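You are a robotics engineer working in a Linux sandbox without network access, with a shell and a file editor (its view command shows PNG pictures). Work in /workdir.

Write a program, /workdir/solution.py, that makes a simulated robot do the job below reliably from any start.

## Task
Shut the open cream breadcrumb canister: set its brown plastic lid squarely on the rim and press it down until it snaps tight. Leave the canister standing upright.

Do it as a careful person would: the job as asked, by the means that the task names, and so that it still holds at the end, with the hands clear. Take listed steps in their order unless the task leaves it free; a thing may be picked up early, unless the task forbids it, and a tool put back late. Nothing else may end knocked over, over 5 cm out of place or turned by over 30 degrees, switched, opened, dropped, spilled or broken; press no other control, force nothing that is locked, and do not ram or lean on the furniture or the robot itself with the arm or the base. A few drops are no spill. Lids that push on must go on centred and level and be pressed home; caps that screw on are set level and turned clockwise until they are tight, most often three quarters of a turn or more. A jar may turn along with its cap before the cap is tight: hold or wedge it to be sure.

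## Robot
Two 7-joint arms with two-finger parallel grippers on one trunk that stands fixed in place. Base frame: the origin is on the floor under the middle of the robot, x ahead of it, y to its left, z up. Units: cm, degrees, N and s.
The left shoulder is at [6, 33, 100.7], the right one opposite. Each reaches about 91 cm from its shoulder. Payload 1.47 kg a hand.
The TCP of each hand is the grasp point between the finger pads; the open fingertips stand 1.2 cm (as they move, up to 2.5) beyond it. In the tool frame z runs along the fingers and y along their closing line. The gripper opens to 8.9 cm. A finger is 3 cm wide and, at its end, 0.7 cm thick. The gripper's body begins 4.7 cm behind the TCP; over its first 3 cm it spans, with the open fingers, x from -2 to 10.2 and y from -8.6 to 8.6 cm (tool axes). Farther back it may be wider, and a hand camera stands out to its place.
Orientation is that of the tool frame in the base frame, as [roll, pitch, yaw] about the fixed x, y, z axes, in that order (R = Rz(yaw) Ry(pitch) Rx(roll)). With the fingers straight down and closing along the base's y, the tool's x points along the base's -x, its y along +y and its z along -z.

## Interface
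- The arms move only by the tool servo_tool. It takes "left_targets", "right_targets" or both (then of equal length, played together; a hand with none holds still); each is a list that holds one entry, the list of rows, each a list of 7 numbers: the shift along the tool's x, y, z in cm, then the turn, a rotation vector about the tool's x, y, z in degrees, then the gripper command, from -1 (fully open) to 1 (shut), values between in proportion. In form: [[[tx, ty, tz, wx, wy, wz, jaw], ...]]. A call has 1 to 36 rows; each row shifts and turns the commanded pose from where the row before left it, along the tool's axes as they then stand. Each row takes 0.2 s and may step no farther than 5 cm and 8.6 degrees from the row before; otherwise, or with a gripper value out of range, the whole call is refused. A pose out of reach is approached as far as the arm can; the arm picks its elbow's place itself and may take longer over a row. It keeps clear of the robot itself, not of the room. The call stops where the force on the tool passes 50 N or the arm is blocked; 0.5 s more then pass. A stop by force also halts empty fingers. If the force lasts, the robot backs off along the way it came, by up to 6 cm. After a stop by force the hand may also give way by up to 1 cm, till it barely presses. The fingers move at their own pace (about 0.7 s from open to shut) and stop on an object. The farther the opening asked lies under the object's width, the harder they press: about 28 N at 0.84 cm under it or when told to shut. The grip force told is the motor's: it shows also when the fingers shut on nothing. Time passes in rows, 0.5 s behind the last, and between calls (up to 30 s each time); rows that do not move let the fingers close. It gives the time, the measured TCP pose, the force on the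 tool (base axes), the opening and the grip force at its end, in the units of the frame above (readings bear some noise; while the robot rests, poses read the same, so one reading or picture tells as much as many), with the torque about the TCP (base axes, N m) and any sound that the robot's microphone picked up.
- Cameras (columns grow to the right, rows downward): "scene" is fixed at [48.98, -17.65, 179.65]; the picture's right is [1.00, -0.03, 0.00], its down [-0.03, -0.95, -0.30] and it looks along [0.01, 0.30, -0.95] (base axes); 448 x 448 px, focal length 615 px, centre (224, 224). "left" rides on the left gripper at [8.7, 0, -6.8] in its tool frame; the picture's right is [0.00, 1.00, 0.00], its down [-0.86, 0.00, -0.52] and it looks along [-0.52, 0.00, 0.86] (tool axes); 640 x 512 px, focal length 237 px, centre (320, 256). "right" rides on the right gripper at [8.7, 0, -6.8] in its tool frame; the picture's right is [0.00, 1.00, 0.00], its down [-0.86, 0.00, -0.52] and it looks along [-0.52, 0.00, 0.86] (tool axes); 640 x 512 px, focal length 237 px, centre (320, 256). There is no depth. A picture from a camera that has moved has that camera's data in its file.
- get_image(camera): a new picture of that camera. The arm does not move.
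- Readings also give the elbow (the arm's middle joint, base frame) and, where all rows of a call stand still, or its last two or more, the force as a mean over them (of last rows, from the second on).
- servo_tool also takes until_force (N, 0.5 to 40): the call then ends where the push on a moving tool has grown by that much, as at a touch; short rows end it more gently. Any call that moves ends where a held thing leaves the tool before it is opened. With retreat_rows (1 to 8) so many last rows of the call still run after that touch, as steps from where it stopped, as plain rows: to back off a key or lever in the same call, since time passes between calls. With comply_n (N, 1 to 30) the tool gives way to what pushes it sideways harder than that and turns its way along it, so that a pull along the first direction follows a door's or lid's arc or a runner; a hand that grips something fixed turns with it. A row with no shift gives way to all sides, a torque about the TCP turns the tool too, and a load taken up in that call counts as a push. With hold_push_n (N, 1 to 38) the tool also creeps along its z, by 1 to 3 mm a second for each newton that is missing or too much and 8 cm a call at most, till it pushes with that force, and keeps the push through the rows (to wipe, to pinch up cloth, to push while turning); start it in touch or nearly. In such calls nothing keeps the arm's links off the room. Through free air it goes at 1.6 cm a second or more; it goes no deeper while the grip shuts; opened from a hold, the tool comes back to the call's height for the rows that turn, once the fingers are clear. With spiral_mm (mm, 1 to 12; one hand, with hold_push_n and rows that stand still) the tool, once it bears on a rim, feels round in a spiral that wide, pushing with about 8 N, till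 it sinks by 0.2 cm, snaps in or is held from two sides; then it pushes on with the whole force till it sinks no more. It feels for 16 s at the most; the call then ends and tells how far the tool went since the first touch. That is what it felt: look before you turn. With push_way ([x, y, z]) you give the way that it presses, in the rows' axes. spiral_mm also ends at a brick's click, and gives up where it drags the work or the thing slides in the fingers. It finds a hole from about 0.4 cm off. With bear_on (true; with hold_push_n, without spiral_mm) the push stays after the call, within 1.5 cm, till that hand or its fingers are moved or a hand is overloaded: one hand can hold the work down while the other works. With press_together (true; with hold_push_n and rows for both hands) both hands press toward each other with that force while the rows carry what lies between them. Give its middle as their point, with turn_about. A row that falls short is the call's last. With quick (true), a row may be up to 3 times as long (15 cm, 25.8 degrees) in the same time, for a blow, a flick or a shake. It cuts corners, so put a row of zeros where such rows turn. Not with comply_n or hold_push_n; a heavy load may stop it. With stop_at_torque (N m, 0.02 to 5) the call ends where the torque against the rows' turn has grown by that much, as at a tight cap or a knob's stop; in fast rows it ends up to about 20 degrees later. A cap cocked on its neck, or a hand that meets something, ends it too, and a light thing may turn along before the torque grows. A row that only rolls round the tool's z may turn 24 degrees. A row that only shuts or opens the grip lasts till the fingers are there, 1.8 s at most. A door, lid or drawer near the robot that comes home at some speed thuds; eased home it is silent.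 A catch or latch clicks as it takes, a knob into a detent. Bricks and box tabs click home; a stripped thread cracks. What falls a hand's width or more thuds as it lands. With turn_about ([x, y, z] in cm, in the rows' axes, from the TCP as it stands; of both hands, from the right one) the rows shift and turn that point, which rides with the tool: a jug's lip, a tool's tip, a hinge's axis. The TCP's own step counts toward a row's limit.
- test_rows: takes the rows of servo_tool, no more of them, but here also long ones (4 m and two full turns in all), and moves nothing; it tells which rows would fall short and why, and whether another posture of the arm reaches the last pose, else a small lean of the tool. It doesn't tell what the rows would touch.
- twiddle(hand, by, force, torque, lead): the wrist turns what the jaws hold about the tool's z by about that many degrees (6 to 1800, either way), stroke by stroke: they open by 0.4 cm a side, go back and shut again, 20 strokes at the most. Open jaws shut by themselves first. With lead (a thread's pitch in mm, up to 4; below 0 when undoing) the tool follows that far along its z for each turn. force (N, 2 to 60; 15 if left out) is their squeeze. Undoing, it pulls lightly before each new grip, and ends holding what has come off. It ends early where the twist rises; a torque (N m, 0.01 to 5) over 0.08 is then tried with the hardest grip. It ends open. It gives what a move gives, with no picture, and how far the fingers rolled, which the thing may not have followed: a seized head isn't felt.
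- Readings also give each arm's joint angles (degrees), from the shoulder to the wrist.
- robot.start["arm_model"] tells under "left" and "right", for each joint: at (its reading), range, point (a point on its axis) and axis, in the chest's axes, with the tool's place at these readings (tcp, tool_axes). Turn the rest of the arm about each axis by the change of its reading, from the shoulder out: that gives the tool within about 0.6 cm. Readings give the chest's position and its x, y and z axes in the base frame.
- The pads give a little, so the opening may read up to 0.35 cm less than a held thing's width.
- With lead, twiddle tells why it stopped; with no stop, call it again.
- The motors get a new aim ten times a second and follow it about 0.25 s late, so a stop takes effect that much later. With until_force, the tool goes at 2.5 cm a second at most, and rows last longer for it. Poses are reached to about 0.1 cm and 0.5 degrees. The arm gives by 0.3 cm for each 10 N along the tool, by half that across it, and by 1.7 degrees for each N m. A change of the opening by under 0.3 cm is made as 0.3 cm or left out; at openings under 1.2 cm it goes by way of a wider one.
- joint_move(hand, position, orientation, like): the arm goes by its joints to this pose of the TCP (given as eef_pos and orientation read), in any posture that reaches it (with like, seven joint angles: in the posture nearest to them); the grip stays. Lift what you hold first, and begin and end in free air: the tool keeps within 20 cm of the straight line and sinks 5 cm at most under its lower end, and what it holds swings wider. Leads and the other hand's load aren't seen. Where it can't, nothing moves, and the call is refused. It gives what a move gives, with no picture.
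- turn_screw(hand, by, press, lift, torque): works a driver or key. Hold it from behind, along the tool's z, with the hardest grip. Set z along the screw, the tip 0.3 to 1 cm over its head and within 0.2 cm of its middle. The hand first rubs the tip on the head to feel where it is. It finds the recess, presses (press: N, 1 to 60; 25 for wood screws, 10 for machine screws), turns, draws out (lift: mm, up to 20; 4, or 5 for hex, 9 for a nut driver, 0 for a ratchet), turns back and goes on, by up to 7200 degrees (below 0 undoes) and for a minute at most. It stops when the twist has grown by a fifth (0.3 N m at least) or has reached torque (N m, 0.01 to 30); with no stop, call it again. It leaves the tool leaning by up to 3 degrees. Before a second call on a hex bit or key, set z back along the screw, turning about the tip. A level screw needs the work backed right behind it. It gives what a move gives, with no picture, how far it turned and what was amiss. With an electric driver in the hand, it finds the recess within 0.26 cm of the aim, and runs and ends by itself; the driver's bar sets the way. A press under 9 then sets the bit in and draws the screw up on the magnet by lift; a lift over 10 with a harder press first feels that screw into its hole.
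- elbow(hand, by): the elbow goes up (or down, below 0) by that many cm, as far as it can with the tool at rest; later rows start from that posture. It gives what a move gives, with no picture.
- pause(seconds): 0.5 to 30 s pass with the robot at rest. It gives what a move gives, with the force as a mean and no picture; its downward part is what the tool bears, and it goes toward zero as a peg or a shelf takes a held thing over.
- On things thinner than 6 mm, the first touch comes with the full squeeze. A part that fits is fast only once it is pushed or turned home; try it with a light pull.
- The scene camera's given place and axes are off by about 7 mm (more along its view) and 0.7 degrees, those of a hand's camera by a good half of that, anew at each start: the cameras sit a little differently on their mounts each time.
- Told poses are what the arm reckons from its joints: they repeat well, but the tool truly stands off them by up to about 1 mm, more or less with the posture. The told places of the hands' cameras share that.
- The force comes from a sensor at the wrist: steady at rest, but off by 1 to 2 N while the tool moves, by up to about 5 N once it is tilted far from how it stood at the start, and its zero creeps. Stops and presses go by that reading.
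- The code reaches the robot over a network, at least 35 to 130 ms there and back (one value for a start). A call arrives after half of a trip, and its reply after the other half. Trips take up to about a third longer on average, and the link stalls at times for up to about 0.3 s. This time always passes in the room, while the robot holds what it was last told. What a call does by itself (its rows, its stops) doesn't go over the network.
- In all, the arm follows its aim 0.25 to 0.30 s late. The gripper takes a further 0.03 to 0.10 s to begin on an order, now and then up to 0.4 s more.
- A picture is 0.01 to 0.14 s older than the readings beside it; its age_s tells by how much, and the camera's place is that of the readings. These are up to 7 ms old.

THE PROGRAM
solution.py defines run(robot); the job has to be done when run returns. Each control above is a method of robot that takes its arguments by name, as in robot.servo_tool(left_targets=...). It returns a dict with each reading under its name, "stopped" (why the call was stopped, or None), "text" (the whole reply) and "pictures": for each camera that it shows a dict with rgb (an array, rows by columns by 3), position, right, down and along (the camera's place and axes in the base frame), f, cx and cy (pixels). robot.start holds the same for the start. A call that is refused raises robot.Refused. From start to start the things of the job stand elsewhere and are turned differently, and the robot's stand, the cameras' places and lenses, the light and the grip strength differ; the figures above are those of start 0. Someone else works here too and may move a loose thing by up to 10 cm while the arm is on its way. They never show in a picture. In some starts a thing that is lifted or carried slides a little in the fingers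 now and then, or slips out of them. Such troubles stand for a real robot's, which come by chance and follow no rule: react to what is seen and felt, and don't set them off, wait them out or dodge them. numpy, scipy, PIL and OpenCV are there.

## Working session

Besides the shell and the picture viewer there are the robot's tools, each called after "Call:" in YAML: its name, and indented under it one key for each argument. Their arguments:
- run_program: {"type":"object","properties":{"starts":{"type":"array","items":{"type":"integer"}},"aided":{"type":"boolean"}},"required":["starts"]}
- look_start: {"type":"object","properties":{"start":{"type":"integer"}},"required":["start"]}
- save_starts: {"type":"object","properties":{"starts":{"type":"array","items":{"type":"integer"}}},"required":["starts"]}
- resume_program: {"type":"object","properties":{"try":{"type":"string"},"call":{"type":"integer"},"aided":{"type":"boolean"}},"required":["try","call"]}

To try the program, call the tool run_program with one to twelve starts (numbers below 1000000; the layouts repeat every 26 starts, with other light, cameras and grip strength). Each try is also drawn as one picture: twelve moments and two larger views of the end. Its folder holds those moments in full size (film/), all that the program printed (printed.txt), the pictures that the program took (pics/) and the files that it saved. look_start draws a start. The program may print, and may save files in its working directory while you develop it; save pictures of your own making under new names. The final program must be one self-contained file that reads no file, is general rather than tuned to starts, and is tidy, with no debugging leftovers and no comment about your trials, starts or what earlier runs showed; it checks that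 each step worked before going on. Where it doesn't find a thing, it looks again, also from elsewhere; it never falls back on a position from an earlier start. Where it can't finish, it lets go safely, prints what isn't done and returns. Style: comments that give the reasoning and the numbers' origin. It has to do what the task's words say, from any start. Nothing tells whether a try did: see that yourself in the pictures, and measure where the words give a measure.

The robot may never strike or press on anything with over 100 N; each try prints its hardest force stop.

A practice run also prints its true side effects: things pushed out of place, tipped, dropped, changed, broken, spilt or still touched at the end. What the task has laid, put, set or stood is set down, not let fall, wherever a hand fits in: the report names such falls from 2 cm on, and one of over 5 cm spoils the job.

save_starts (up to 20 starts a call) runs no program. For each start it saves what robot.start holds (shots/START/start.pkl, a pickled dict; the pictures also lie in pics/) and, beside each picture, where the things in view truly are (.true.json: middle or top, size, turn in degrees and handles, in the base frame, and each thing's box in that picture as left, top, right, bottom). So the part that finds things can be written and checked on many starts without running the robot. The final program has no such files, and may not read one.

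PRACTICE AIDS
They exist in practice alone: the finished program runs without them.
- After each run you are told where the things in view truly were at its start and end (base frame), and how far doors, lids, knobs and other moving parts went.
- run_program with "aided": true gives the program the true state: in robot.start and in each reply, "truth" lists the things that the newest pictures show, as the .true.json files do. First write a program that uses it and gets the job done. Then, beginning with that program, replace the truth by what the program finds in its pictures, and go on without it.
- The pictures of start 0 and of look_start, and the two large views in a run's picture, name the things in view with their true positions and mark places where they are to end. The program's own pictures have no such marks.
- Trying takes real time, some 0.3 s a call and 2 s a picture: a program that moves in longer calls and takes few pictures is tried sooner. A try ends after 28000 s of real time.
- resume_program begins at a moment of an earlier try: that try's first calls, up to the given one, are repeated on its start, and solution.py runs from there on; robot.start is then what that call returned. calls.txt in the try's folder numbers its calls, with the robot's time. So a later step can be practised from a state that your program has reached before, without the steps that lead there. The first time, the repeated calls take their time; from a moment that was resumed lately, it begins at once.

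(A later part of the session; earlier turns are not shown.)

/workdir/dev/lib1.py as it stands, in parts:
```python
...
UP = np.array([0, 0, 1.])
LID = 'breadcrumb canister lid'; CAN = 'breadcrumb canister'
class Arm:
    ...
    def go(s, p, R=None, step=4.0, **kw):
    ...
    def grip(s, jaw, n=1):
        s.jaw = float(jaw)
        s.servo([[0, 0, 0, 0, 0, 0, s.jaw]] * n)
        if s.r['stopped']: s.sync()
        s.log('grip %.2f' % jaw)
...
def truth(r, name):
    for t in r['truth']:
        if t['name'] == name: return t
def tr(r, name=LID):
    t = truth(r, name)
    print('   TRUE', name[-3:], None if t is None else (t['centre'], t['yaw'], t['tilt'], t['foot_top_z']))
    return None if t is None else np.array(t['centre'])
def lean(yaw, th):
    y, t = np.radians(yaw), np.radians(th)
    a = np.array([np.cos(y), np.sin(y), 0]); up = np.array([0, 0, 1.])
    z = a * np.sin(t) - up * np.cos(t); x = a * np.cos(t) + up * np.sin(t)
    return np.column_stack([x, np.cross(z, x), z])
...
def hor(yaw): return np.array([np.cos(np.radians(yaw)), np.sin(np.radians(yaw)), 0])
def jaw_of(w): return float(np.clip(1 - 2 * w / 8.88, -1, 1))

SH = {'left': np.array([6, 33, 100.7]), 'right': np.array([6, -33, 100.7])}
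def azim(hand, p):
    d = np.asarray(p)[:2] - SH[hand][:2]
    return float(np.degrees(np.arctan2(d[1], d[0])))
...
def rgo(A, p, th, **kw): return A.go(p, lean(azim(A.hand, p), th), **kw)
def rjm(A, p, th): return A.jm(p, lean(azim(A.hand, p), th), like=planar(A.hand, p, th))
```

```bash
cd /workdir; cat > dev/e8.py <<'EOF'
import pickle
def run(robot):
    lid = np.array(truth(robot.start, LID)['centre'])
    can = np.array(truth(robot.start, CAN)['centre'])
    rho = lambda h, p: np.linalg.norm(p[:2] - SH[h][:2])
    hand = 'right' if rho('right', can) < max(rho('left', can), 72) else 'left'
    other = 'left' if hand == 'right' else 'right'
    s = 1 if other == 'left' else -1
    B = Arm(robot, other)
    B.go(np.array([35, s * 40, 124.]), down0 := Rot.from_euler('z', s * 35, degrees=True).as_matrix() @ B.cR)
    A = Arm(robot, hand); th = 45
    shots = []
    def shot(tag):
        r = robot.get_image(camera=hand)
        shots.append(dict(tag=tag, pic=r['pictures'][hand], truth=r['truth'], p=A.p, R=A.R, w=A.w))
        print(tag); l = tr(r); c = tr(r, CAN)
        return l, c
    def roll(p, th, ang): return lean(azim(hand, p), th) @ Rot.from_euler('z', ang, degrees=True).as_matrix()
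    a = hor(azim(hand, can))
    rim = np.array([can[0], can[1], 102.0])
    try:
        rjm(A, rim - 8 * a + 13 * UP, th); l, c = shot('can_far')
        if c is not None: rim[:2] = c[:2]; a = hor(azim(hand, rim))
        p = rim - 2 * a + 7 * UP
        rgo(A, p, th); shot('can_over')
        A.go(p, roll(p, th, 40)); shot('can_roll+')
        A.go(p, roll(p, th, -40)); shot('can_roll-')
        rgo(A, rim - 1.1 * a + 3.2 * UP, th); shot('can_near')
        u = lid - rim; u[2] = 0; u /= np.linalg.norm(u)
        rgo(A, rim - 1.1 * a + 11 * u + 4.5 * UP, th); l, c = shot('can_side')
        if l is not None: lid = l
        a = hor(azim(hand, lid))
        p = lid - 3 * a + 16 * UP
        rgo(A, p, th); l, c = shot('lid_far')
        if l is not None: lid = l
        a = hor(azim(hand, lid)); p = lid - 3 * a + 16 * UP
        A.go(p, roll(p, 30, 40)); shot('lid_roll+')
        A.go(p, roll(p, 30, -40)); shot('lid_roll-')
        rgo(A, p, th)
        rgo(A, lid - 4 * a + 3 * UP, th); l, c = shot('lid_near')
        if l is not None: lid = l
        rgo(A, lid - 4 * a, th, step=0.2, until_force=2)
        z0 = A.p[2]
        g = lid - 1.05 * a; g[2] = z0 + 0.2
        rgo(A, g - 2.95 * a, th, step=1)
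        rgo(A, g, th, step=0.5)
        shot('lid_in')
        A.grip(jaw_of(7.6))
        shot('lid_grip')
        rgo(A, g + 14.5 * UP, th, step=2)
        shot('held_up')
        a = hor(azim(hand, rim))
        rgo(A, rim - 1.1 * a + 11 * u + 4.5 * UP, th, step=2); l, c = shot('held_side')
        if c is not None: rim[:2] = c[:2]
        rel = A.R.T @ (l - A.p)
        R = lean(azim(hand, rim), th)
        top = rim + 0.45 * UP - R @ rel
        rgo(A, top + 1 * UP, th, step=2); shot('held_over')
        rgo(A, top - 1.0 * UP, th, step=0.1, until_force=2); shot('held_down')
        A.grip(-1)
        rgo(A, A.cp - 3 * a, th, step=0.5)
        rgo(A, A.cp + 4 * UP, th, step=2); shot('on')
        rgo(A, A.cp - 12 * a, th); shot('on_back')
    finally:
        pickle.dump(shots, open('shots.pkl', 'wb'))
EOF
cat dev/lib1.py dev/e8.py > solution.py
```

```text
(no output)
```

Call:
run_program:
  starts: [1,2,3,4,5,6,7,8,9,10,11,12]
  aided: true

```text
start 1: the program ran to its end; ended at 50 s after 42 calls; force stops 0; side effects: none; picture: runs/009_start1/film.png
truly, at the start (base frame, cm): breadcrumb canister middle [84.4, 6.6, 96.0], turned -85.0 degrees; breadcrumb canister lid middle [52.3, -14.1, 90.4], turned -135.0 degrees
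truly, at the end (base frame, cm): breadcrumb canister middle [84.4, 6.6, 96.0], turned -85.0 degrees; breadcrumb canister lid middle [84.4, 6.6, 102.0], turned -108.0 degrees; top right drawer unit drawer middle [60.7, -18.3, 78.1], slid to 0.0 (shut 0.0, open 47.5); baking tray middle [78.8, -26.5, 90.9], turned -135.0 degrees
truly, parts that move: top right drawer unit drawer slides from 0 (shut) to 475 (open) mm: 0 at the start, 0 to 0 on the way, 0 at the end; second right drawer unit drawer slides from 0 (shut) to 475 (open) mm: 0 at the start, 0 to 0 on the way, 0 at the end; third right drawer unit drawer slides from 0 (shut) to 475 (open) mm: 0 at the start, 0 to 0 on the way, 0 at the end
84.4, 6.6, 96.0], -85.0, 0, [90.0, 102.0])
grip -0.71 -> [ 51.55 -13.37  92.18] err [-0.01 -0.02  0.04] [ 0.2 -0.2  0.1] F [ 0.3  0.2 -0.8] w 8.64 g 26.1 q [44, 20, -2, 121, -18, -7, 16] t 33.0
lid_grip
   TRUE lid ([52.4, -14.2, 90.5], -135.0, 0, [90.1, 91.0])
   TRUE ter ([84.4, 6.6, 96.0], -85.0, 0, [90.0, 102.0])
go [ 51.56 -13.35 106.64] -> [ 51.54 -13.34 106.65] err [-0.02  0.01  0.01] [ 0.2 -0.1  0.1] F [ 0.5  0.  -0.2] w 8.64 g 26.2 q [31, 7, 15, 113, -6, 15, 4] t 35.3
held_up
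   TRUE lid ([52.3, -14.2, 105.0], -135.0, 0, [104.6, 105.5])
   TRUE ter ([84.4, 6.6, 96.0], -85.0, 0, [90.0, 102.0])
go [ 74.11   0.99 106.5 ] -> [ 74.13   1.03 106.47] err [ 0.02  0.04 -0.03] [ 0.1 -0.3  0.1] F [ 0.2  0.2 -0.7] w 8.64 g 26.1 q [21, 27, 5, 86, -5, 22, 3] t 38.8
held_side
   TRUE lid ([75.2, 0.6, 104.9], -115.0, 0, [104.4, 105.3])
   TRUE ter ([84.4, 6.6, 96.0], -85.0, 0, [90.0, 102.0])
go [ 83.3    6.91 105.02] -> [ 83.31   6.91 105.05] err [ 0.01 -0.    0.03] [0.2 0.  0.2] F [-0.1 -0.2 -0.5] w 8.64 g 25.7 q [17, 43, 3, 63, -4, 30, 2] t 40.7
held_over
   TRUE lid ([84.4, 6.5, 103.4], -108.0, 0, [102.9, 103.8])
   TRUE ter ([84.4, 6.6, 96.0], -85.0, 0, [90.0, 102.0])
go [ 83.3    6.91 103.02] -> [ 83.28   6.95 103.64] err [-0.02  0.04  0.  ] [0.3 0.  0.1] F [ 0.3 -0.2  0. ] w 8.64 g 26.1 q [17, 43, 3, 65, -4, 28, 2] t 44.9
     ["stopped in row 18 (left hand): the force on the tool changed by as much as was asked; the commanded pose now lies on the row's line, as far along as the tool got"]
held_down
   TRUE lid ([84.4, 6.6, 102.0], -108.0, 0, [101.5, 102.5])
   TRUE ter ([84.4, 6.6, 96.0], -85.0, 0, [90.0, 102.0])
grip -1.00 -> [ 83.28   6.95 103.61] err [-0.02  0.04 -0.03] [0.3 0.  0.1] F [ 0.2 -0.3 -0.6] w 8.87 g 0.1 q [17, 43, 3, 65, -4, 28, 2] t 45.9
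go [ 80.45   7.87 103.64] -> [ 80.48   7.9  103.64] err [0.03 0.03 0.  ] [0.3 0.  0.1] F [ 0.5 -0.2 -1.2] w 8.87 g 0.1 q [16, 35, 3, 77, -4, 23, 3] t 47.7
go [ 80.45   7.87 107.64] -> [ 80.51   7.83 107.65] err [ 0.06 -0.04  0.01] [0.3 0.  0.1] F [ 0.3  0.1 -1. ] w 8.87 g 0.1 q [16, 34, 3, 72, -4, 29, 2] t 48.7
on
   TRUE lid ([84.4, 6.6, 102.0], -108.0, 0, [101.5, 102.4])
   TRUE ter ([84.4, 6.6, 96.0], -85.0, 0, [90.0, 102.0])
go [ 69.08  11.7  107.64] -> [ 69.09  11.7  107.67] err [0.01 0.   0.03] [ 0.3 -0.1  0.1] F [ 0.1 -0.1 -0.6] w 8.87 g 0.0 q [15, 9, 4, 108, -3, 17, 2] t 50.4
on_back
   TRUE lid ([84.4, 6.6, 102.0], -108.0, 0, [101.5, 102.4])
   TRUE ter ([84.4, 6.6, 96.0], -85.0, 0, [90.0, 102.0])

start 2: the program ran to its end; ended at 47 s after 42 calls; force stops 0; side effects: none; picture: runs/009_start2/film.png
truly, at the start (base frame, cm): breadcrumb canister middle [54.0, 4.7, 96.0], turned 151.0 degrees; breadcrumb canister lid middle [45.3, -7.1, 90.4], turned -135.0 degrees
truly, at the end (base frame, cm): breadcrumb canister middle [54.0, 4.7, 96.0], turned 151.0 degrees; breadcrumb canister lid middle [54.0, 4.7, 102.0], turned -130.0 degrees; top right drawer unit drawer middle [53.6, -11.2, 78.1], slid to 0.0 (shut 0.0, open 47.5); baking tray middle [71.8, -19.4, 90.9], turned -135.0 degrees
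truly, parts that move: top right drawer unit drawer slides from 0 (shut) to 475 (open) mm: 0 at the start, 0 to 0 on the way, 0 at the end; second right drawer unit drawer slides from 0 (shut) to 475 (open) mm: 0 at the start, 0 to 0 on the way, 0 at the end; third right drawer unit drawer slides from 0 (shut) to 475 (open) mm: 0 at the start, 0 to 0 on the way, 0 at the end
[54.0, 4.7, 96.0], 151.0, 0, [90.0, 102.0])
grip -0.71 -> [44.37 -7.65 92.18] err [-0.05  0.03  0.02] [ 0.3  0.1 -0. ] F [ 0.  -0.2  1.5] w 8.69 g 27.8 q [38, -10, -3, 162, 4, -16, -3] t 31.0
lid_grip
   TRUE lid ([45.3, -7.1, 90.5], -135.0, 0, [90.0, 90.9])
   TRUE ter ([54.0, 4.7, 96.0], 151.0, 0, [90.0, 102.0])
go [ 44.42  -7.68 106.66] -> [ 44.41  -7.68 106.68] err [-0.01 -0.    0.02] [ 0.2  0.1 -0.1] F [-0.1  0.1  0.6] w 8.69 g 27.1 q [31, -31, 3, 150, 4, 16, -3] t 33.4
held_up
   TRUE lid ([45.4, -7.1, 105.0], -135.0, 0, [104.5, 105.4])
   TRUE ter ([54.0, 4.7, 96.0], 151.0, 0, [90.0, 102.0])
go [ 46.61  -4.83 106.5 ] -> [ 46.63  -4.82 106.5 ] err [0.02 0.01 0.  ] [ 0.2  0.1 -0.1] F [-0.4 -0.5  0.6] w 8.69 g 27.3 q [32, -23, 4, 144, 4, 14, -3] t 34.5
held_side
   TRUE lid ([47.6, -4.2, 104.7], -134.0, 0, [104.3, 105.2])
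   TRUE ter ([54.0, 4.7, 96.0], 151.0, 0, [90.0, 102.0])
go [ 53.07   4.03 105.25] -> [ 53.11   4.1  105.25] err [0.04 0.07 0.  ] [-0.   0.2  0.1] F [-0.6  0.   0.6] w 8.69 g 27.6 q [31, -2, 7, 126, 1, 11, -1] t 36.5
held_over
   TRUE lid ([54.0, 4.7, 103.5], -130.0, 0, [103.0, 104.0])
   TRUE ter ([54.0, 4.7, 96.0], 151.0, 0, [90.0, 102.0])
go [ 53.07   4.03 103.25] -> [ 53.09   4.07 103.74] err [0.02 0.04 0.  ] [0.  0.2 0. ] F [-0.3 -0.2  1.6] w 8.69 g 27.4 q [31, 0, 7, 127, 1, 8, -1] t 41.0
     ["stopped in row 19 (right hand): the force on the tool changed by as much as was asked; the commanded pose now lies on the row's line, as far along as the tool got"]
held_down
   TRUE lid ([54.0, 4.7, 102.0], -130.0, 0, [101.5, 102.5])
   TRUE ter ([54.0, 4.7, 96.0], 151.0, 0, [90.0, 102.0])
grip -1.00 -> [ 53.1    4.07 103.74] err [0.03 0.04 0.  ] [0.  0.2 0.1] F [-0.2 -0.2  0.6] w 8.89 g 0.1 q [31, 0, 7, 127, 1, 9, -1] t 42.5
go [ 50.71   2.17 103.74] -> [ 50.69   2.25 103.75] err [-0.02  0.08  0.01] [0.  0.2 0.1] F [-0.2 -0.1  0.5] w 8.89 g 0.1 q [32, -6, 7, 133, 4, 8, -3] t 44.4
go [ 50.71   2.17 107.74] -> [ 50.77   2.16 107.67] err [ 0.06 -0.01 -0.07] [-0.   0.2  0. ] F [-0.2  0.1  0.6] w 8.89 g 0.1 q [31, -9, 7, 129, 4, 15, -3] t 45.4
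on
   TRUE lid ([54.0, 4.7, 102.0], -130.0, 0, [101.5, 102.4])
   TRUE ter ([54.0, 4.7, 96.0], 151.0, 0, [90.0, 102.0])
go [ 41.27  -5.24 107.74] -> [ 41.28  -5.24 107.69] err [ 0.01 -0.   -0.05] [0.1 0.1 0. ] F [-0.2  0.1  0.5] w 8.89 g 0.0 q [34, -34, 5, 150, 8, 19, -6] t 46.9
on_back
   TRUE lid ([54.0, 4.7, 102.0], -130.0, 0, [101.5, 102.4])
   TRUE ter ([54.0, 4.7, 96.0], 151.0, 0, [90.0, 102.0])

start 3: the program ran to its end; ended at 47 s after 42 calls; force stops 0; side effects: none; picture: runs/009_start3/film.png
truly, at the start (base frame, cm): breadcrumb canister middle [53.3, 2.8, 96.0], turned 138.0 degrees; breadcrumb canister lid middle [45.3, -7.1, 90.4], turned -135.0 degrees; top right drawer unit drawer middle [53.6, -11.2, 78.1], slid to 0.0 (shut 0.0, open 47.5); baking tray middle [71.8, -19.4, 90.9], turned -135.0 degrees
truly, at the end (base frame, cm): breadcrumb canister middle [53.3, 2.8, 96.0], turned 138.0 degrees; breadcrumb canister lid middle [45.0, -7.4, 90.4], turned -133.0 degrees
truly, parts that move: top right drawer unit drawer slides from 0 (shut) to 475 (open) mm: 0 at the start, 0 to 0 on the way, 0 at the end; second right drawer unit drawer slides from 0 (shut) to 475 (open) mm: 0 at the start, 0 to 0 on the way, 0 at the end; third right drawer unit drawer slides from 0 (shut) to 475 (open) mm: 0 at the start, 0 to 0 on the way, 0 at the end
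d ([45.3, -7.1, 90.4], -135.0, 0, [90.0, 90.9])
   TRUE ter ([53.3, 2.8, 96.0], 138.0, 0, [90.0, 102.0])
grip -0.71 -> [44.38 -7.64 92.13] err [-0.04  0.04 -0.  ] [0.1 0.  0.1] F [-0.2  0.3  0. ] w 8.71 g 26.0 q [38, -10, -3, 162, 4, -16, -4] t 30.7
lid_grip
   TRUE lid ([45.3, -7.1, 90.5], -135.0, 0, [90.0, 90.9])
   TRUE ter ([53.3, 2.8, 96.0], 138.0, 0, [90.0, 102.0])
go [ 44.42  -7.68 106.63] -> [ 44.38  -7.67 106.6 ] err [0. 0. 0.] [0. 0. 0.] F [-0.1  0.4 -0.2] w 7.61 g 0.1 q [31, -31, 3, 150, 5, 16, -4] t 32.9
     ['heard: thud', 'stopped in row 8 (right hand): the held thing left the tool; the commanded pose is now the measured one']
held_up
   TRUE lid ([45.0, -7.4, 90.4], -133.0, 0, [90.0, 90.9])
   TRUE ter ([53.3, 2.8, 96.0], 138.0, 0, [90.0, 102.0])
go [ 45.51  -6.42 106.5 ] -> [ 45.52  -6.47 106.47] err [ 0.01 -0.05 -0.03] [0.  0.1 0. ] F [-0.1  0.1  0.2] w 7.61 g 0.0 q [31, -27, 3, 147, 5, 15, -4] t 33.7
held_side
   TRUE lid ([45.0, -7.4, 90.4], -133.0, 0, [90.0, 90.9])
   TRUE ter ([53.3, 2.8, 96.0], 138.0, 0, [90.0, 102.0])
go [ 53.73   3.76 119.52] -> [ 53.72   3.71 119.41] err [-0.01 -0.05 -0.11] [-0.2  0.3 -0.2] F [0.3 0.2 0.2] w 7.61 g 0.0 q [30, -6, 7, 106, 1, 35, -1] t 36.3
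held_over
   TRUE lid ([45.0, -7.4, 90.4], -133.0, 0, [90.0, 90.9])
   TRUE ter ([53.3, 2.8, 96.0], 138.0, 0, [90.0, 102.0])
go [ 53.73   3.76 117.52] -> [ 53.73   3.72 117.55] err [-0.   -0.04  0.03] [-0.2  0.2 -0.2] F [-0.1  0.2 -0.1] w 7.61 g 0.0 q [30, -6, 7, 109, 1, 32, -1] t 41.0
held_down
   TRUE lid ([45.0, -7.4, 90.4], -133.0, 0, [90.0, 90.9])
   TRUE ter ([53.3, 2.8, 96.0], 138.0, 0, [90.0, 102.0])
grip -1.00 -> [ 53.73   3.72 117.54] err [-0.   -0.04  0.02] [-0.2  0.2 -0.2] F [0.1 0.2 0. ] w 8.88 g 0.0 q [30, -6, 7, 110, 1, 32, -1] t 42.0
go [ 51.34   1.95 117.52] -> [ 51.41   1.96 117.56] err [0.07 0.01 0.04] [-0.1  0.2 -0.2] F [ 0.1  0.3 -0.1] w 8.88 g 0.1 q [30, -11, 7, 115, 2, 31, -2] t 44.0
go [ 51.34   1.95 121.52] -> [ 51.42   1.9  121.45] err [ 0.08 -0.05 -0.07] [-0.2  0.2 -0.2] F [ 0.3  0.4 -0.2] w 8.88 g 0.1 q [30, -11, 7, 108, 2, 38, -1] t 44.9
on
   TRUE lid ([45.0, -7.4, 90.4], -133.0, 0, [90.0, 90.9])
   TRUE ter ([53.3, 2.8, 96.0], 138.0, 0, [90.0, 102.0])
go [ 41.77  -5.3  121.52] -> [ 41.79  -5.35 121.48] err [ 0.02 -0.05 -0.04] [-0.  -0.   0.1] F [-0.4  0.3  0.3] w 8.88 g 0.1 q [31, -35, 5, 128, 6, 42, -4] t 46.5
on_back
   TRUE lid ([45.0, -7.4, 90.4], -133.0, 0, [90.0, 90.9])
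   TRUE ter ([53.3, 2.8, 96.0], 138.0, 0, [90.0, 102.0])

start 4: the program ran to its end; ended at 48 s after 42 calls; force stops 0; side effects: none; picture: runs/009_start4/film.png
truly, at the start (base frame, cm): breadcrumb canister middle [73.2, 24.1, 96.0], turned 24.0 degrees; breadcrumb canister lid middle [52.3, -7.1, 90.4], turned -135.0 degrees; top right drawer unit drawer middle [60.7, -11.2, 78.1], slid to 0.0 (shut 0.0, open 47.5)
truly, at the end (base frame, cm): breadcrumb canister middle [73.2, 24.1, 96.0], turned 24.0 degrees; breadcrumb canister lid middle [73.2, 24.1, 102.0], turned -102.0 degrees
truly, parts that move: top right drawer unit drawer slides from 0 (shut) to 475 (open) mm: 0 at the start, 0 to 0 on the way, 0 at the end; second right drawer unit drawer slides from 0 (shut) to 475 (open) mm: 0 at the start, 0 to 0 on the way, 0 at the end; third right drawer unit drawer slides from 0 (shut) to 475 (open) mm: 0 at the start, 0 to 0 on the way, 0 at the end
, 0, [90.0, 102.0])
grip -0.71 -> [51.54 -6.43 92.08] err [ 0.03 -0.02 -0.04] [ 0.2 -0.1 -0.1] F [-0.4  0.3  0.4] w 8.67 g 21.5 q [42, 13, -2, 133, -5, -10, 5] t 31.1
lid_grip
   TRUE lid ([52.3, -7.1, 90.4], -135.0, 0, [90.0, 90.9])
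   TRUE ter ([73.2, 24.1, 96.0], 24.0, 0, [90.0, 102.0])
go [ 51.51  -6.41 106.62] -> [ 51.45  -6.43 106.63] err [-0.06 -0.02  0.01] [ 0.3  0.  -0.1] F [-0.3  0.1 -0.2] w 8.67 g 21.5 q [36, -2, 5, 124, 0, 14, 0] t 33.4
held_up
   TRUE lid ([52.3, -7.1, 105.0], -135.0, 0, [104.5, 105.4])
   TRUE ter ([73.2, 24.1, 96.0], 24.0, 0, [90.0, 102.0])
go [ 65.99  15.11 106.5 ] -> [ 66.    15.16 106.47] err [ 0.01  0.05 -0.03] [ 0.1 -0.   0.3] F [-0.1  0.   0.1] w 8.67 g 21.9 q [23, 2, -6, 119, 0, 14, 0] t 37.0
held_side
   TRUE lid ([67.0, 14.9, 104.8], -110.0, 0, [104.4, 105.3])
   TRUE ter ([73.2, 24.1, 96.0], 24.0, 0, [90.0, 102.0])
go [ 72.17  24.21 105.12] -> [ 72.24  24.17 105.18] err [ 0.07 -0.04  0.06] [-0.1 -0.3 -0. ] F [-0.5  0.2  0.3] w 8.67 g 21.7 q [16, 11, -9, 111, 5, 13, -4] t 38.8
held_over
   TRUE lid ([73.3, 24.0, 103.5], -102.0, 0, [103.0, 104.0])
   TRUE ter ([73.2, 24.1, 96.0], 24.0, 0, [90.0, 102.0])
go [ 72.17  24.21 103.12] -> [ 72.19  24.24 103.67] err [0.02 0.03 0.  ] [-0.1 -0.2 -0. ] F [-0.8  0.2  0.5] w 8.67 g 21.4 q [16, 12, -8, 112, 6, 11, -5] t 42.9
     ["stopped in row 17 (left hand): the force on the tool changed by as much as was asked; the commanded pose now lies on the row's line, as far along as the tool got"]
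held_down
   TRUE lid ([73.2, 24.1, 102.0], -102.0, 0, [101.5, 102.5])
   TRUE ter ([73.2, 24.1, 96.0], 24.0, 0, [90.0, 102.0])
grip -1.00 -> [ 72.19  24.24 103.67] err [0.02 0.03 0.  ] [-0.1 -0.2 -0. ] F [-0.5  0.2  0.1] w 8.88 g 0.0 q [16, 12, -8, 112, 6, 11, -5] t 43.7
go [ 69.2   24.6  103.67] -> [ 69.27  24.59 103.68] err [ 0.07 -0.01  0.01] [-0.1 -0.3 -0. ] F [-0.4  0.2  0.1] w 8.88 g 0.0 q [17, 7, -9, 119, 4, 9, -3] t 45.5
go [ 69.2   24.6  107.67] -> [ 69.26  24.57 107.6 ] err [ 0.06 -0.03 -0.07] [-0.1 -0.2 -0. ] F [-0.4  0.2  0.2] w 8.88 g 0.0 q [17, 4, -9, 115, 2, 16, -2] t 46.5
on
   TRUE lid ([73.2, 24.1, 102.0], -102.0, 0, [101.5, 102.4])
   TRUE ter ([73.2, 24.1, 96.0], 24.0, 0, [90.0, 102.0])
go [ 57.3   26.18 107.67] -> [ 57.26  26.2  107.56] err [-0.04  0.02 -0.11] [ 0.1 -0.2  0. ] F [-0.8  0.5 -0.4] w 8.88 g 0.0 q [14, -19, -7, 139, -7, 15, 5] t 47.8
on_back
   TRUE lid ([73.2, 24.1, 102.0], -102.0, 0, [101.5, 102.4])
   TRUE ter ([73.2, 24.1, 96.0], 24.0, 0, [90.0, 102.0])

start 5: the program ran to its end; ended at 51 s after 42 calls; force stops 0; side effects: none; picture: runs/009_start5/film.png
truly, at the start (base frame, cm): breadcrumb canister middle [72.1, 14.5, 96.0], turned 176.0 degrees; breadcrumb canister lid middle [55.9, -10.6, 90.4], turned -135.0 degrees
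truly, at the end (base frame, cm): breadcrumb canister middle [72.1, 14.5, 96.0], turned 176.0 degrees; breadcrumb canister lid middle [72.1, 14.4, 102.0], turned -109.0 degrees
truly, parts that move: top right drawer unit drawer slides from 0 (shut) to 475 (open) mm: 0 at the start, 0 to 0 on the way, 0 at the end; second right drawer unit drawer slides from 0 (shut) to 475 (open) mm: 0 at the start, 0 to 0 on the way, 0 at the end; third right drawer unit drawer slides from 0 (shut) to 475 (open) mm: 0 at the start, 0 to 0 on the way, 0 at the end
0.0, 102.0])
grip -0.71 -> [55.12 -9.89 92.13] err [0.01 0.02 0.02] [-0.2  0.1  0.1] F [ 0.   0.6 -1. ] w 8.65 g 26.5 q [39, 20, 0, 121, -17, -7, 15] t 33.0
lid_grip
   TRUE lid ([56.0, -10.6, 90.5], -135.0, 0, [90.0, 90.9])
   TRUE ter ([72.1, 14.5, 96.0], 176.0, 0, [90.0, 102.0])
go [ 55.11  -9.91 106.61] -> [ 55.06  -9.9  106.57] err [-0.05  0.01 -0.04] [-0.2  0.1  0.2] F [-0.2  0.7 -1.5] w 8.65 g 26.2 q [26, 7, 16, 113, -6, 15, 4] t 35.5
held_up
   TRUE lid ([55.9, -10.6, 104.9], -135.0, 0, [104.4, 105.3])
   TRUE ter ([72.1, 14.5, 96.0], 176.0, 0, [90.0, 102.0])
go [ 65.08   5.55 106.5 ] -> [ 65.05   5.5  106.5 ] err [-0.03 -0.05  0.  ] [-0.1  0.  -0.3] F [ 0.3  0.7 -1.7] w 8.65 g 26.0 q [16, 7, 9, 113, -2, 15, 1] t 38.3
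held_side
   TRUE lid ([66.1, 5.2, 104.8], -119.0, 0, [104.3, 105.2])
   TRUE ter ([72.1, 14.5, 96.0], 176.0, 0, [90.0, 102.0])
go [ 71.01  14.62 105.15] -> [ 71.02  14.6  105.19] err [ 0.01 -0.02  0.04] [ 0.2 -0.4 -0. ] F [-0.5  0.7 -1.5] w 8.65 g 26.5 q [12, 12, 4, 109, -3, 14, 2] t 40.3
held_over
   TRUE lid ([72.1, 14.5, 103.4], -109.0, 0, [102.9, 103.9])
   TRUE ter ([72.1, 14.5, 96.0], 176.0, 0, [90.0, 102.0])
go [ 71.01  14.62 103.15] -> [ 71.    14.65 103.68] err [-0.01  0.03  0.  ] [ 0.1 -0.3 -0. ] F [ 0.1  1.3 -0.7] w 8.65 g 26.1 q [12, 13, 4, 110, -3, 12, 2] t 44.8
     ["stopped in row 19 (left hand): the force on the tool changed by as much as was asked; the commanded pose now lies on the row's line, as far along as the tool got"]
held_down
   TRUE lid ([72.1, 14.4, 102.0], -109.0, 0, [101.5, 102.5])
   TRUE ter ([72.1, 14.5, 96.0], 176.0, 0, [90.0, 102.0])
grip -1.00 -> [ 71.    14.65 103.68] err [-0.01  0.03  0.  ] [ 0.1 -0.3 -0. ] F [-0.1  0.9 -1.6] w 8.88 g 0.1 q [12, 13, 4, 110, -4, 12, 3] t 46.4
go [ 68.13  15.43 103.68] -> [ 68.08  15.42 103.66] err [-0.05 -0.01 -0.02] [ 0.1 -0.3  0. ] F [ 0.   0.9 -1.3] w 8.88 g 0.1 q [12, 8, 4, 117, -3, 10, 2] t 48.5
go [ 68.13  15.43 107.68] -> [ 68.13  15.39 107.64] err [ 0.   -0.04 -0.04] [ 0.1 -0.3  0. ] F [-0.1  0.8 -1.5] w 8.88 g 0.0 q [11, 5, 5, 114, -2, 16, 1] t 49.6
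on
   TRUE lid ([72.1, 14.4, 102.0], -109.0, 0, [101.5, 102.4])
   TRUE ter ([72.1, 14.5, 96.0], 176.0, 0, [90.0, 102.0])
go [ 56.57  18.66 107.68] -> [ 56.57  18.69 107.6 ] err [ 0.    0.03 -0.08] [ 0.1 -0.3  0. ] F [ 0.1  0.9 -1.2] w 8.88 g 0.0 q [12, -18, 4, 138, 3, 14, -2] t 51.2
on_back
   TRUE lid ([72.1, 14.4, 102.0], -109.0, 0, [101.5, 102.4])
   TRUE ter ([72.1, 14.5, 96.0], 176.0, 0, [90.0, 102.0])

start 6: the program ran to its end; ended at 49 s after 42 calls; force stops 0; side effects: none; picture: runs/009_start6/film.png
truly, at the start (base frame, cm): breadcrumb canister middle [63.7, 10.5, 96.0], turned 36.0 degrees; breadcrumb canister lid middle [48.8, -10.6, 90.4], turned -135.0 degrees
truly, at the end (base frame, cm): breadcrumb canister middle [63.7, 10.5, 96.0], turned 36.0 degrees; breadcrumb canister lid middle [63.7, 10.5, 102.0], turned -111.0 degrees; top right drawer unit drawer middle [57.2, -14.8, 78.1], slid to 0.0 (shut 0.0, open 47.5)
truly, parts that move: top right drawer unit drawer slides from 0 (shut) to 475 (open) mm: 0 at the start, 0 to 0 on the way, 0 at the end; second right drawer unit drawer slides from 0 (shut) to 475 (open) mm: 0 at the start, 0 to 0 on the way, 0 at the end; third right drawer unit drawer slides from 0 (shut) to 475 (open) mm: 0 at the start, 0 to 0 on the way, 0 at the end
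[90.0, 102.0])
grip -0.71 -> [48.07 -9.9  92.1 ] err [ 0.01 -0.05 -0.04] [ 0.3 -0.1  0.1] F [-1.2 -1.2  2.8] w 8.68 g 26.4 q [48, 13, -4, 133, -7, -10, 6] t 32.9
lid_grip
   TRUE lid ([48.8, -10.6, 90.5], -135.0, 0, [90.0, 90.9])
   TRUE ter ([63.7, 10.5, 96.0], 36.0, 0, [90.0, 102.0])
go [ 48.06  -9.85 106.64] -> [ 48.06  -9.87 106.61] err [-0.   -0.02 -0.03] [ 0.3 -0.1  0. ] F [-0.9 -0.8  2.1] w 8.68 g 27.3 q [41, -2, 5, 124, 0, 14, 0] t 35.1
held_up
   TRUE lid ([48.8, -10.6, 105.0], -135.0, 0, [104.5, 105.4])
   TRUE ter ([63.7, 10.5, 96.0], 36.0, 0, [90.0, 102.0])
go [ 56.33   1.91 106.5 ] -> [ 56.36   1.84 106.47] err [ 0.03 -0.07 -0.03] [ 0.1 -0.2  0. ] F [-1.3 -0.9  2.4] w 8.68 g 26.8 q [33, -4, -1, 126, -1, 12, 1] t 37.4
held_side
   TRUE lid ([57.3, 1.3, 104.8], -121.0, 0, [104.3, 105.3])
   TRUE ter ([63.7, 10.5, 96.0], 36.0, 0, [90.0, 102.0])
go [ 62.68  10.87 105.12] -> [ 62.7   10.81 105.13] err [ 0.02 -0.06  0.01] [ 0.1 -0.1 -0.1] F [-1.3 -1.   1.8] w 8.68 g 26.7 q [28, 0, -6, 124, 0, 11, 0] t 39.2
held_over
   TRUE lid ([63.7, 10.4, 103.5], -111.0, 0, [103.0, 103.9])
   TRUE ter ([63.7, 10.5, 96.0], 36.0, 0, [90.0, 102.0])
go [ 62.68  10.87 103.12] -> [ 62.71  10.85 103.66] err [ 0.03 -0.02  0.  ] [ 0.1 -0.1 -0.1] F [-1.3 -1.1  3. ] w 8.68 g 26.8 q [27, 1, -6, 125, 1, 8, -1] t 43.5
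     ["stopped in row 18 (left hand): the force on the tool changed by as much as was asked; the commanded pose now lies on the row's line, as far along as the tool got"]
held_down
   TRUE lid ([63.7, 10.5, 102.0], -111.0, 0, [101.5, 102.5])
   TRUE ter ([63.7, 10.5, 96.0], 36.0, 0, [90.0, 102.0])
grip -1.00 -> [ 62.71  10.85 103.66] err [ 0.03 -0.02  0.  ] [ 0.1 -0.1 -0.1] F [-1.4 -1.2  2. ] w 8.88 g 0.1 q [27, 1, -6, 125, 1, 8, -1] t 44.9
go [ 59.89  11.95 103.66] -> [ 59.94  11.9  103.62] err [ 0.05 -0.05 -0.04] [ 0.1 -0.1 -0.1] F [-1.5 -0.9  1.5] w 8.88 g 0.1 q [27, -4, -6, 131, -2, 8, 1] t 46.9
go [ 59.89  11.95 107.66] -> [ 59.91  11.94 107.59] err [ 0.02 -0.01 -0.07] [ 0.1 -0.1 -0.1] F [-1.4 -0.8  2.1] w 8.88 g 0.1 q [27, -7, -5, 128, -2, 14, 1] t 47.9
on
   TRUE lid ([63.7, 10.5, 102.0], -111.0, 0, [101.5, 102.4])
   TRUE ter ([63.7, 10.5, 96.0], 36.0, 0, [90.0, 102.0])
go [ 48.71  16.31 107.66] -> [ 48.79  16.27 107.58] err [ 0.08 -0.04 -0.08] [ 0.1 -0.1 -0.1] F [-1.4 -0.5  1.7] w 8.88 g 0.2 q [24, -32, -3, 149, -5, 18, 3] t 49.3
on_back
   TRUE lid ([63.7, 10.5, 102.0], -111.0, 0, [101.5, 102.4])
   TRUE ter ([63.7, 10.5, 96.0], 36.0, 0, [90.0, 102.0])

start 7: the program ran to its end; ended at 48 s after 42 calls; force stops 0; side effects: none; picture: runs/009_start7/film.png
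truly, at the start (base frame, cm): breadcrumb canister middle [66.4, -8.5, 96.0], turned 69.0 degrees; breadcrumb canister lid middle [52.3, -14.1, 90.4], turned -135.0 degrees
truly, at the end (base frame, cm): breadcrumb canister middle [66.7, -8.5, 96.0], turned 73.0 degrees; breadcrumb canister lid middle [66.7, -8.5, 102.0], turned -140.0 degrees; top right drawer unit drawer middle [60.7, -18.3, 78.1], slid to 0.0 (shut 0.0, open 47.5); baking tray middle [78.8, -26.5, 90.9], turned -135.0 degrees
truly, parts that move: top right drawer unit drawer slides from 0 (shut) to 475 (open) mm: 0 at the start, 0 to 0 on the way, 0 at the end; second right drawer unit drawer slides from 0 (shut) to 475 (open) mm: 0 at the start, 0 to 0 on the way, 0 at the end; third right drawer unit drawer slides from 0 (shut) to 475 (open) mm: 0 at the start, 0 to 0 on the way, 0 at the end
], 69.0, 0, [90.0, 102.0])
grip -0.71 -> [ 51.35 -14.46  92.17] err [0.02 0.04 0.04] [0.1 0.1 0. ] F [ 1.1 -1.2  2.7] w 8.64 g 26.9 q [29, -5, -6, 156, 3, -16, -3] t 32.6
lid_grip
   TRUE lid ([52.5, -14.0, 90.5], -136.0, 0, [90.0, 91.0])
   TRUE ter ([66.4, -8.5, 96.0], 69.0, 0, [90.0, 102.0])
go [ 51.33 -14.5  106.63] -> [ 51.38 -14.53 106.57] err [ 0.05 -0.03 -0.06] [ 0.  -0.   0.1] F [ 0.6 -0.2 -0.2] w 8.64 g 26.3 q [18, -24, 5, 145, 6, 14, -5] t 35.1
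held_up
   TRUE lid ([52.5, -14.1, 104.9], -136.0, 0, [104.4, 105.4])
   TRUE ter ([66.4, -8.5, 96.0], 69.0, 0, [90.0, 102.0])
go [ 55.16 -12.97 106.5 ] -> [ 55.15 -12.97 106.47] err [-0.01  0.   -0.03] [ 0.  -0.   0.1] F [ 0.5 -0.1  0.3] w 8.64 g 26.8 q [17, -16, 6, 138, 5, 13, -4] t 36.5
held_side
   TRUE lid ([56.2, -12.6, 104.7], -136.0, 1, [104.3, 105.2])
   TRUE ter ([66.4, -8.5, 96.0], 69.0, 0, [90.0, 102.0])
go [ 65.35  -8.87 105.22] -> [ 65.39  -8.87 105.18] err [ 0.04 -0.   -0.04] [ 0.  -0.   0.2] F [ 0.6 -0.3  0.3] w 8.64 g 26.6 q [15, 6, 7, 117, -2, 12, 1] t 38.5
held_over
   TRUE lid ([66.5, -8.5, 103.4], -136.0, 1, [102.9, 103.9])
   TRUE ter ([66.4, -8.5, 96.0], 69.0, 0, [90.0, 102.0])
go [ 65.35  -8.87 103.22] -> [ 65.39  -8.9  104.14] err [ 0.04 -0.03  0.  ] [0.  0.  0.1] F [ 0.8 -0.3  0.4] w 8.52 g 23.2 q [15, 7, 7, 118, -2, 11, 2] t 41.8
     ["stopped in row 12 (right hand): the force on the tool changed by as much as was asked; the commanded pose now lies on the row's line, as far along as the tool got"]
held_down
   TRUE lid ([66.6, -8.4, 102.2], -138.0, 3, [101.4, 103.0])
   TRUE ter ([66.7, -8.5, 96.0], 73.0, 1, [90.0, 102.1])
grip -1.00 -> [ 65.38  -8.89 104.14] err [ 0.03 -0.02  0.  ] [ 0.  -0.   0.2] F [0.6 0.  0.3] w 8.88 g 0.0 q [15, 7, 7, 118, -2, 11, 2] t 43.0
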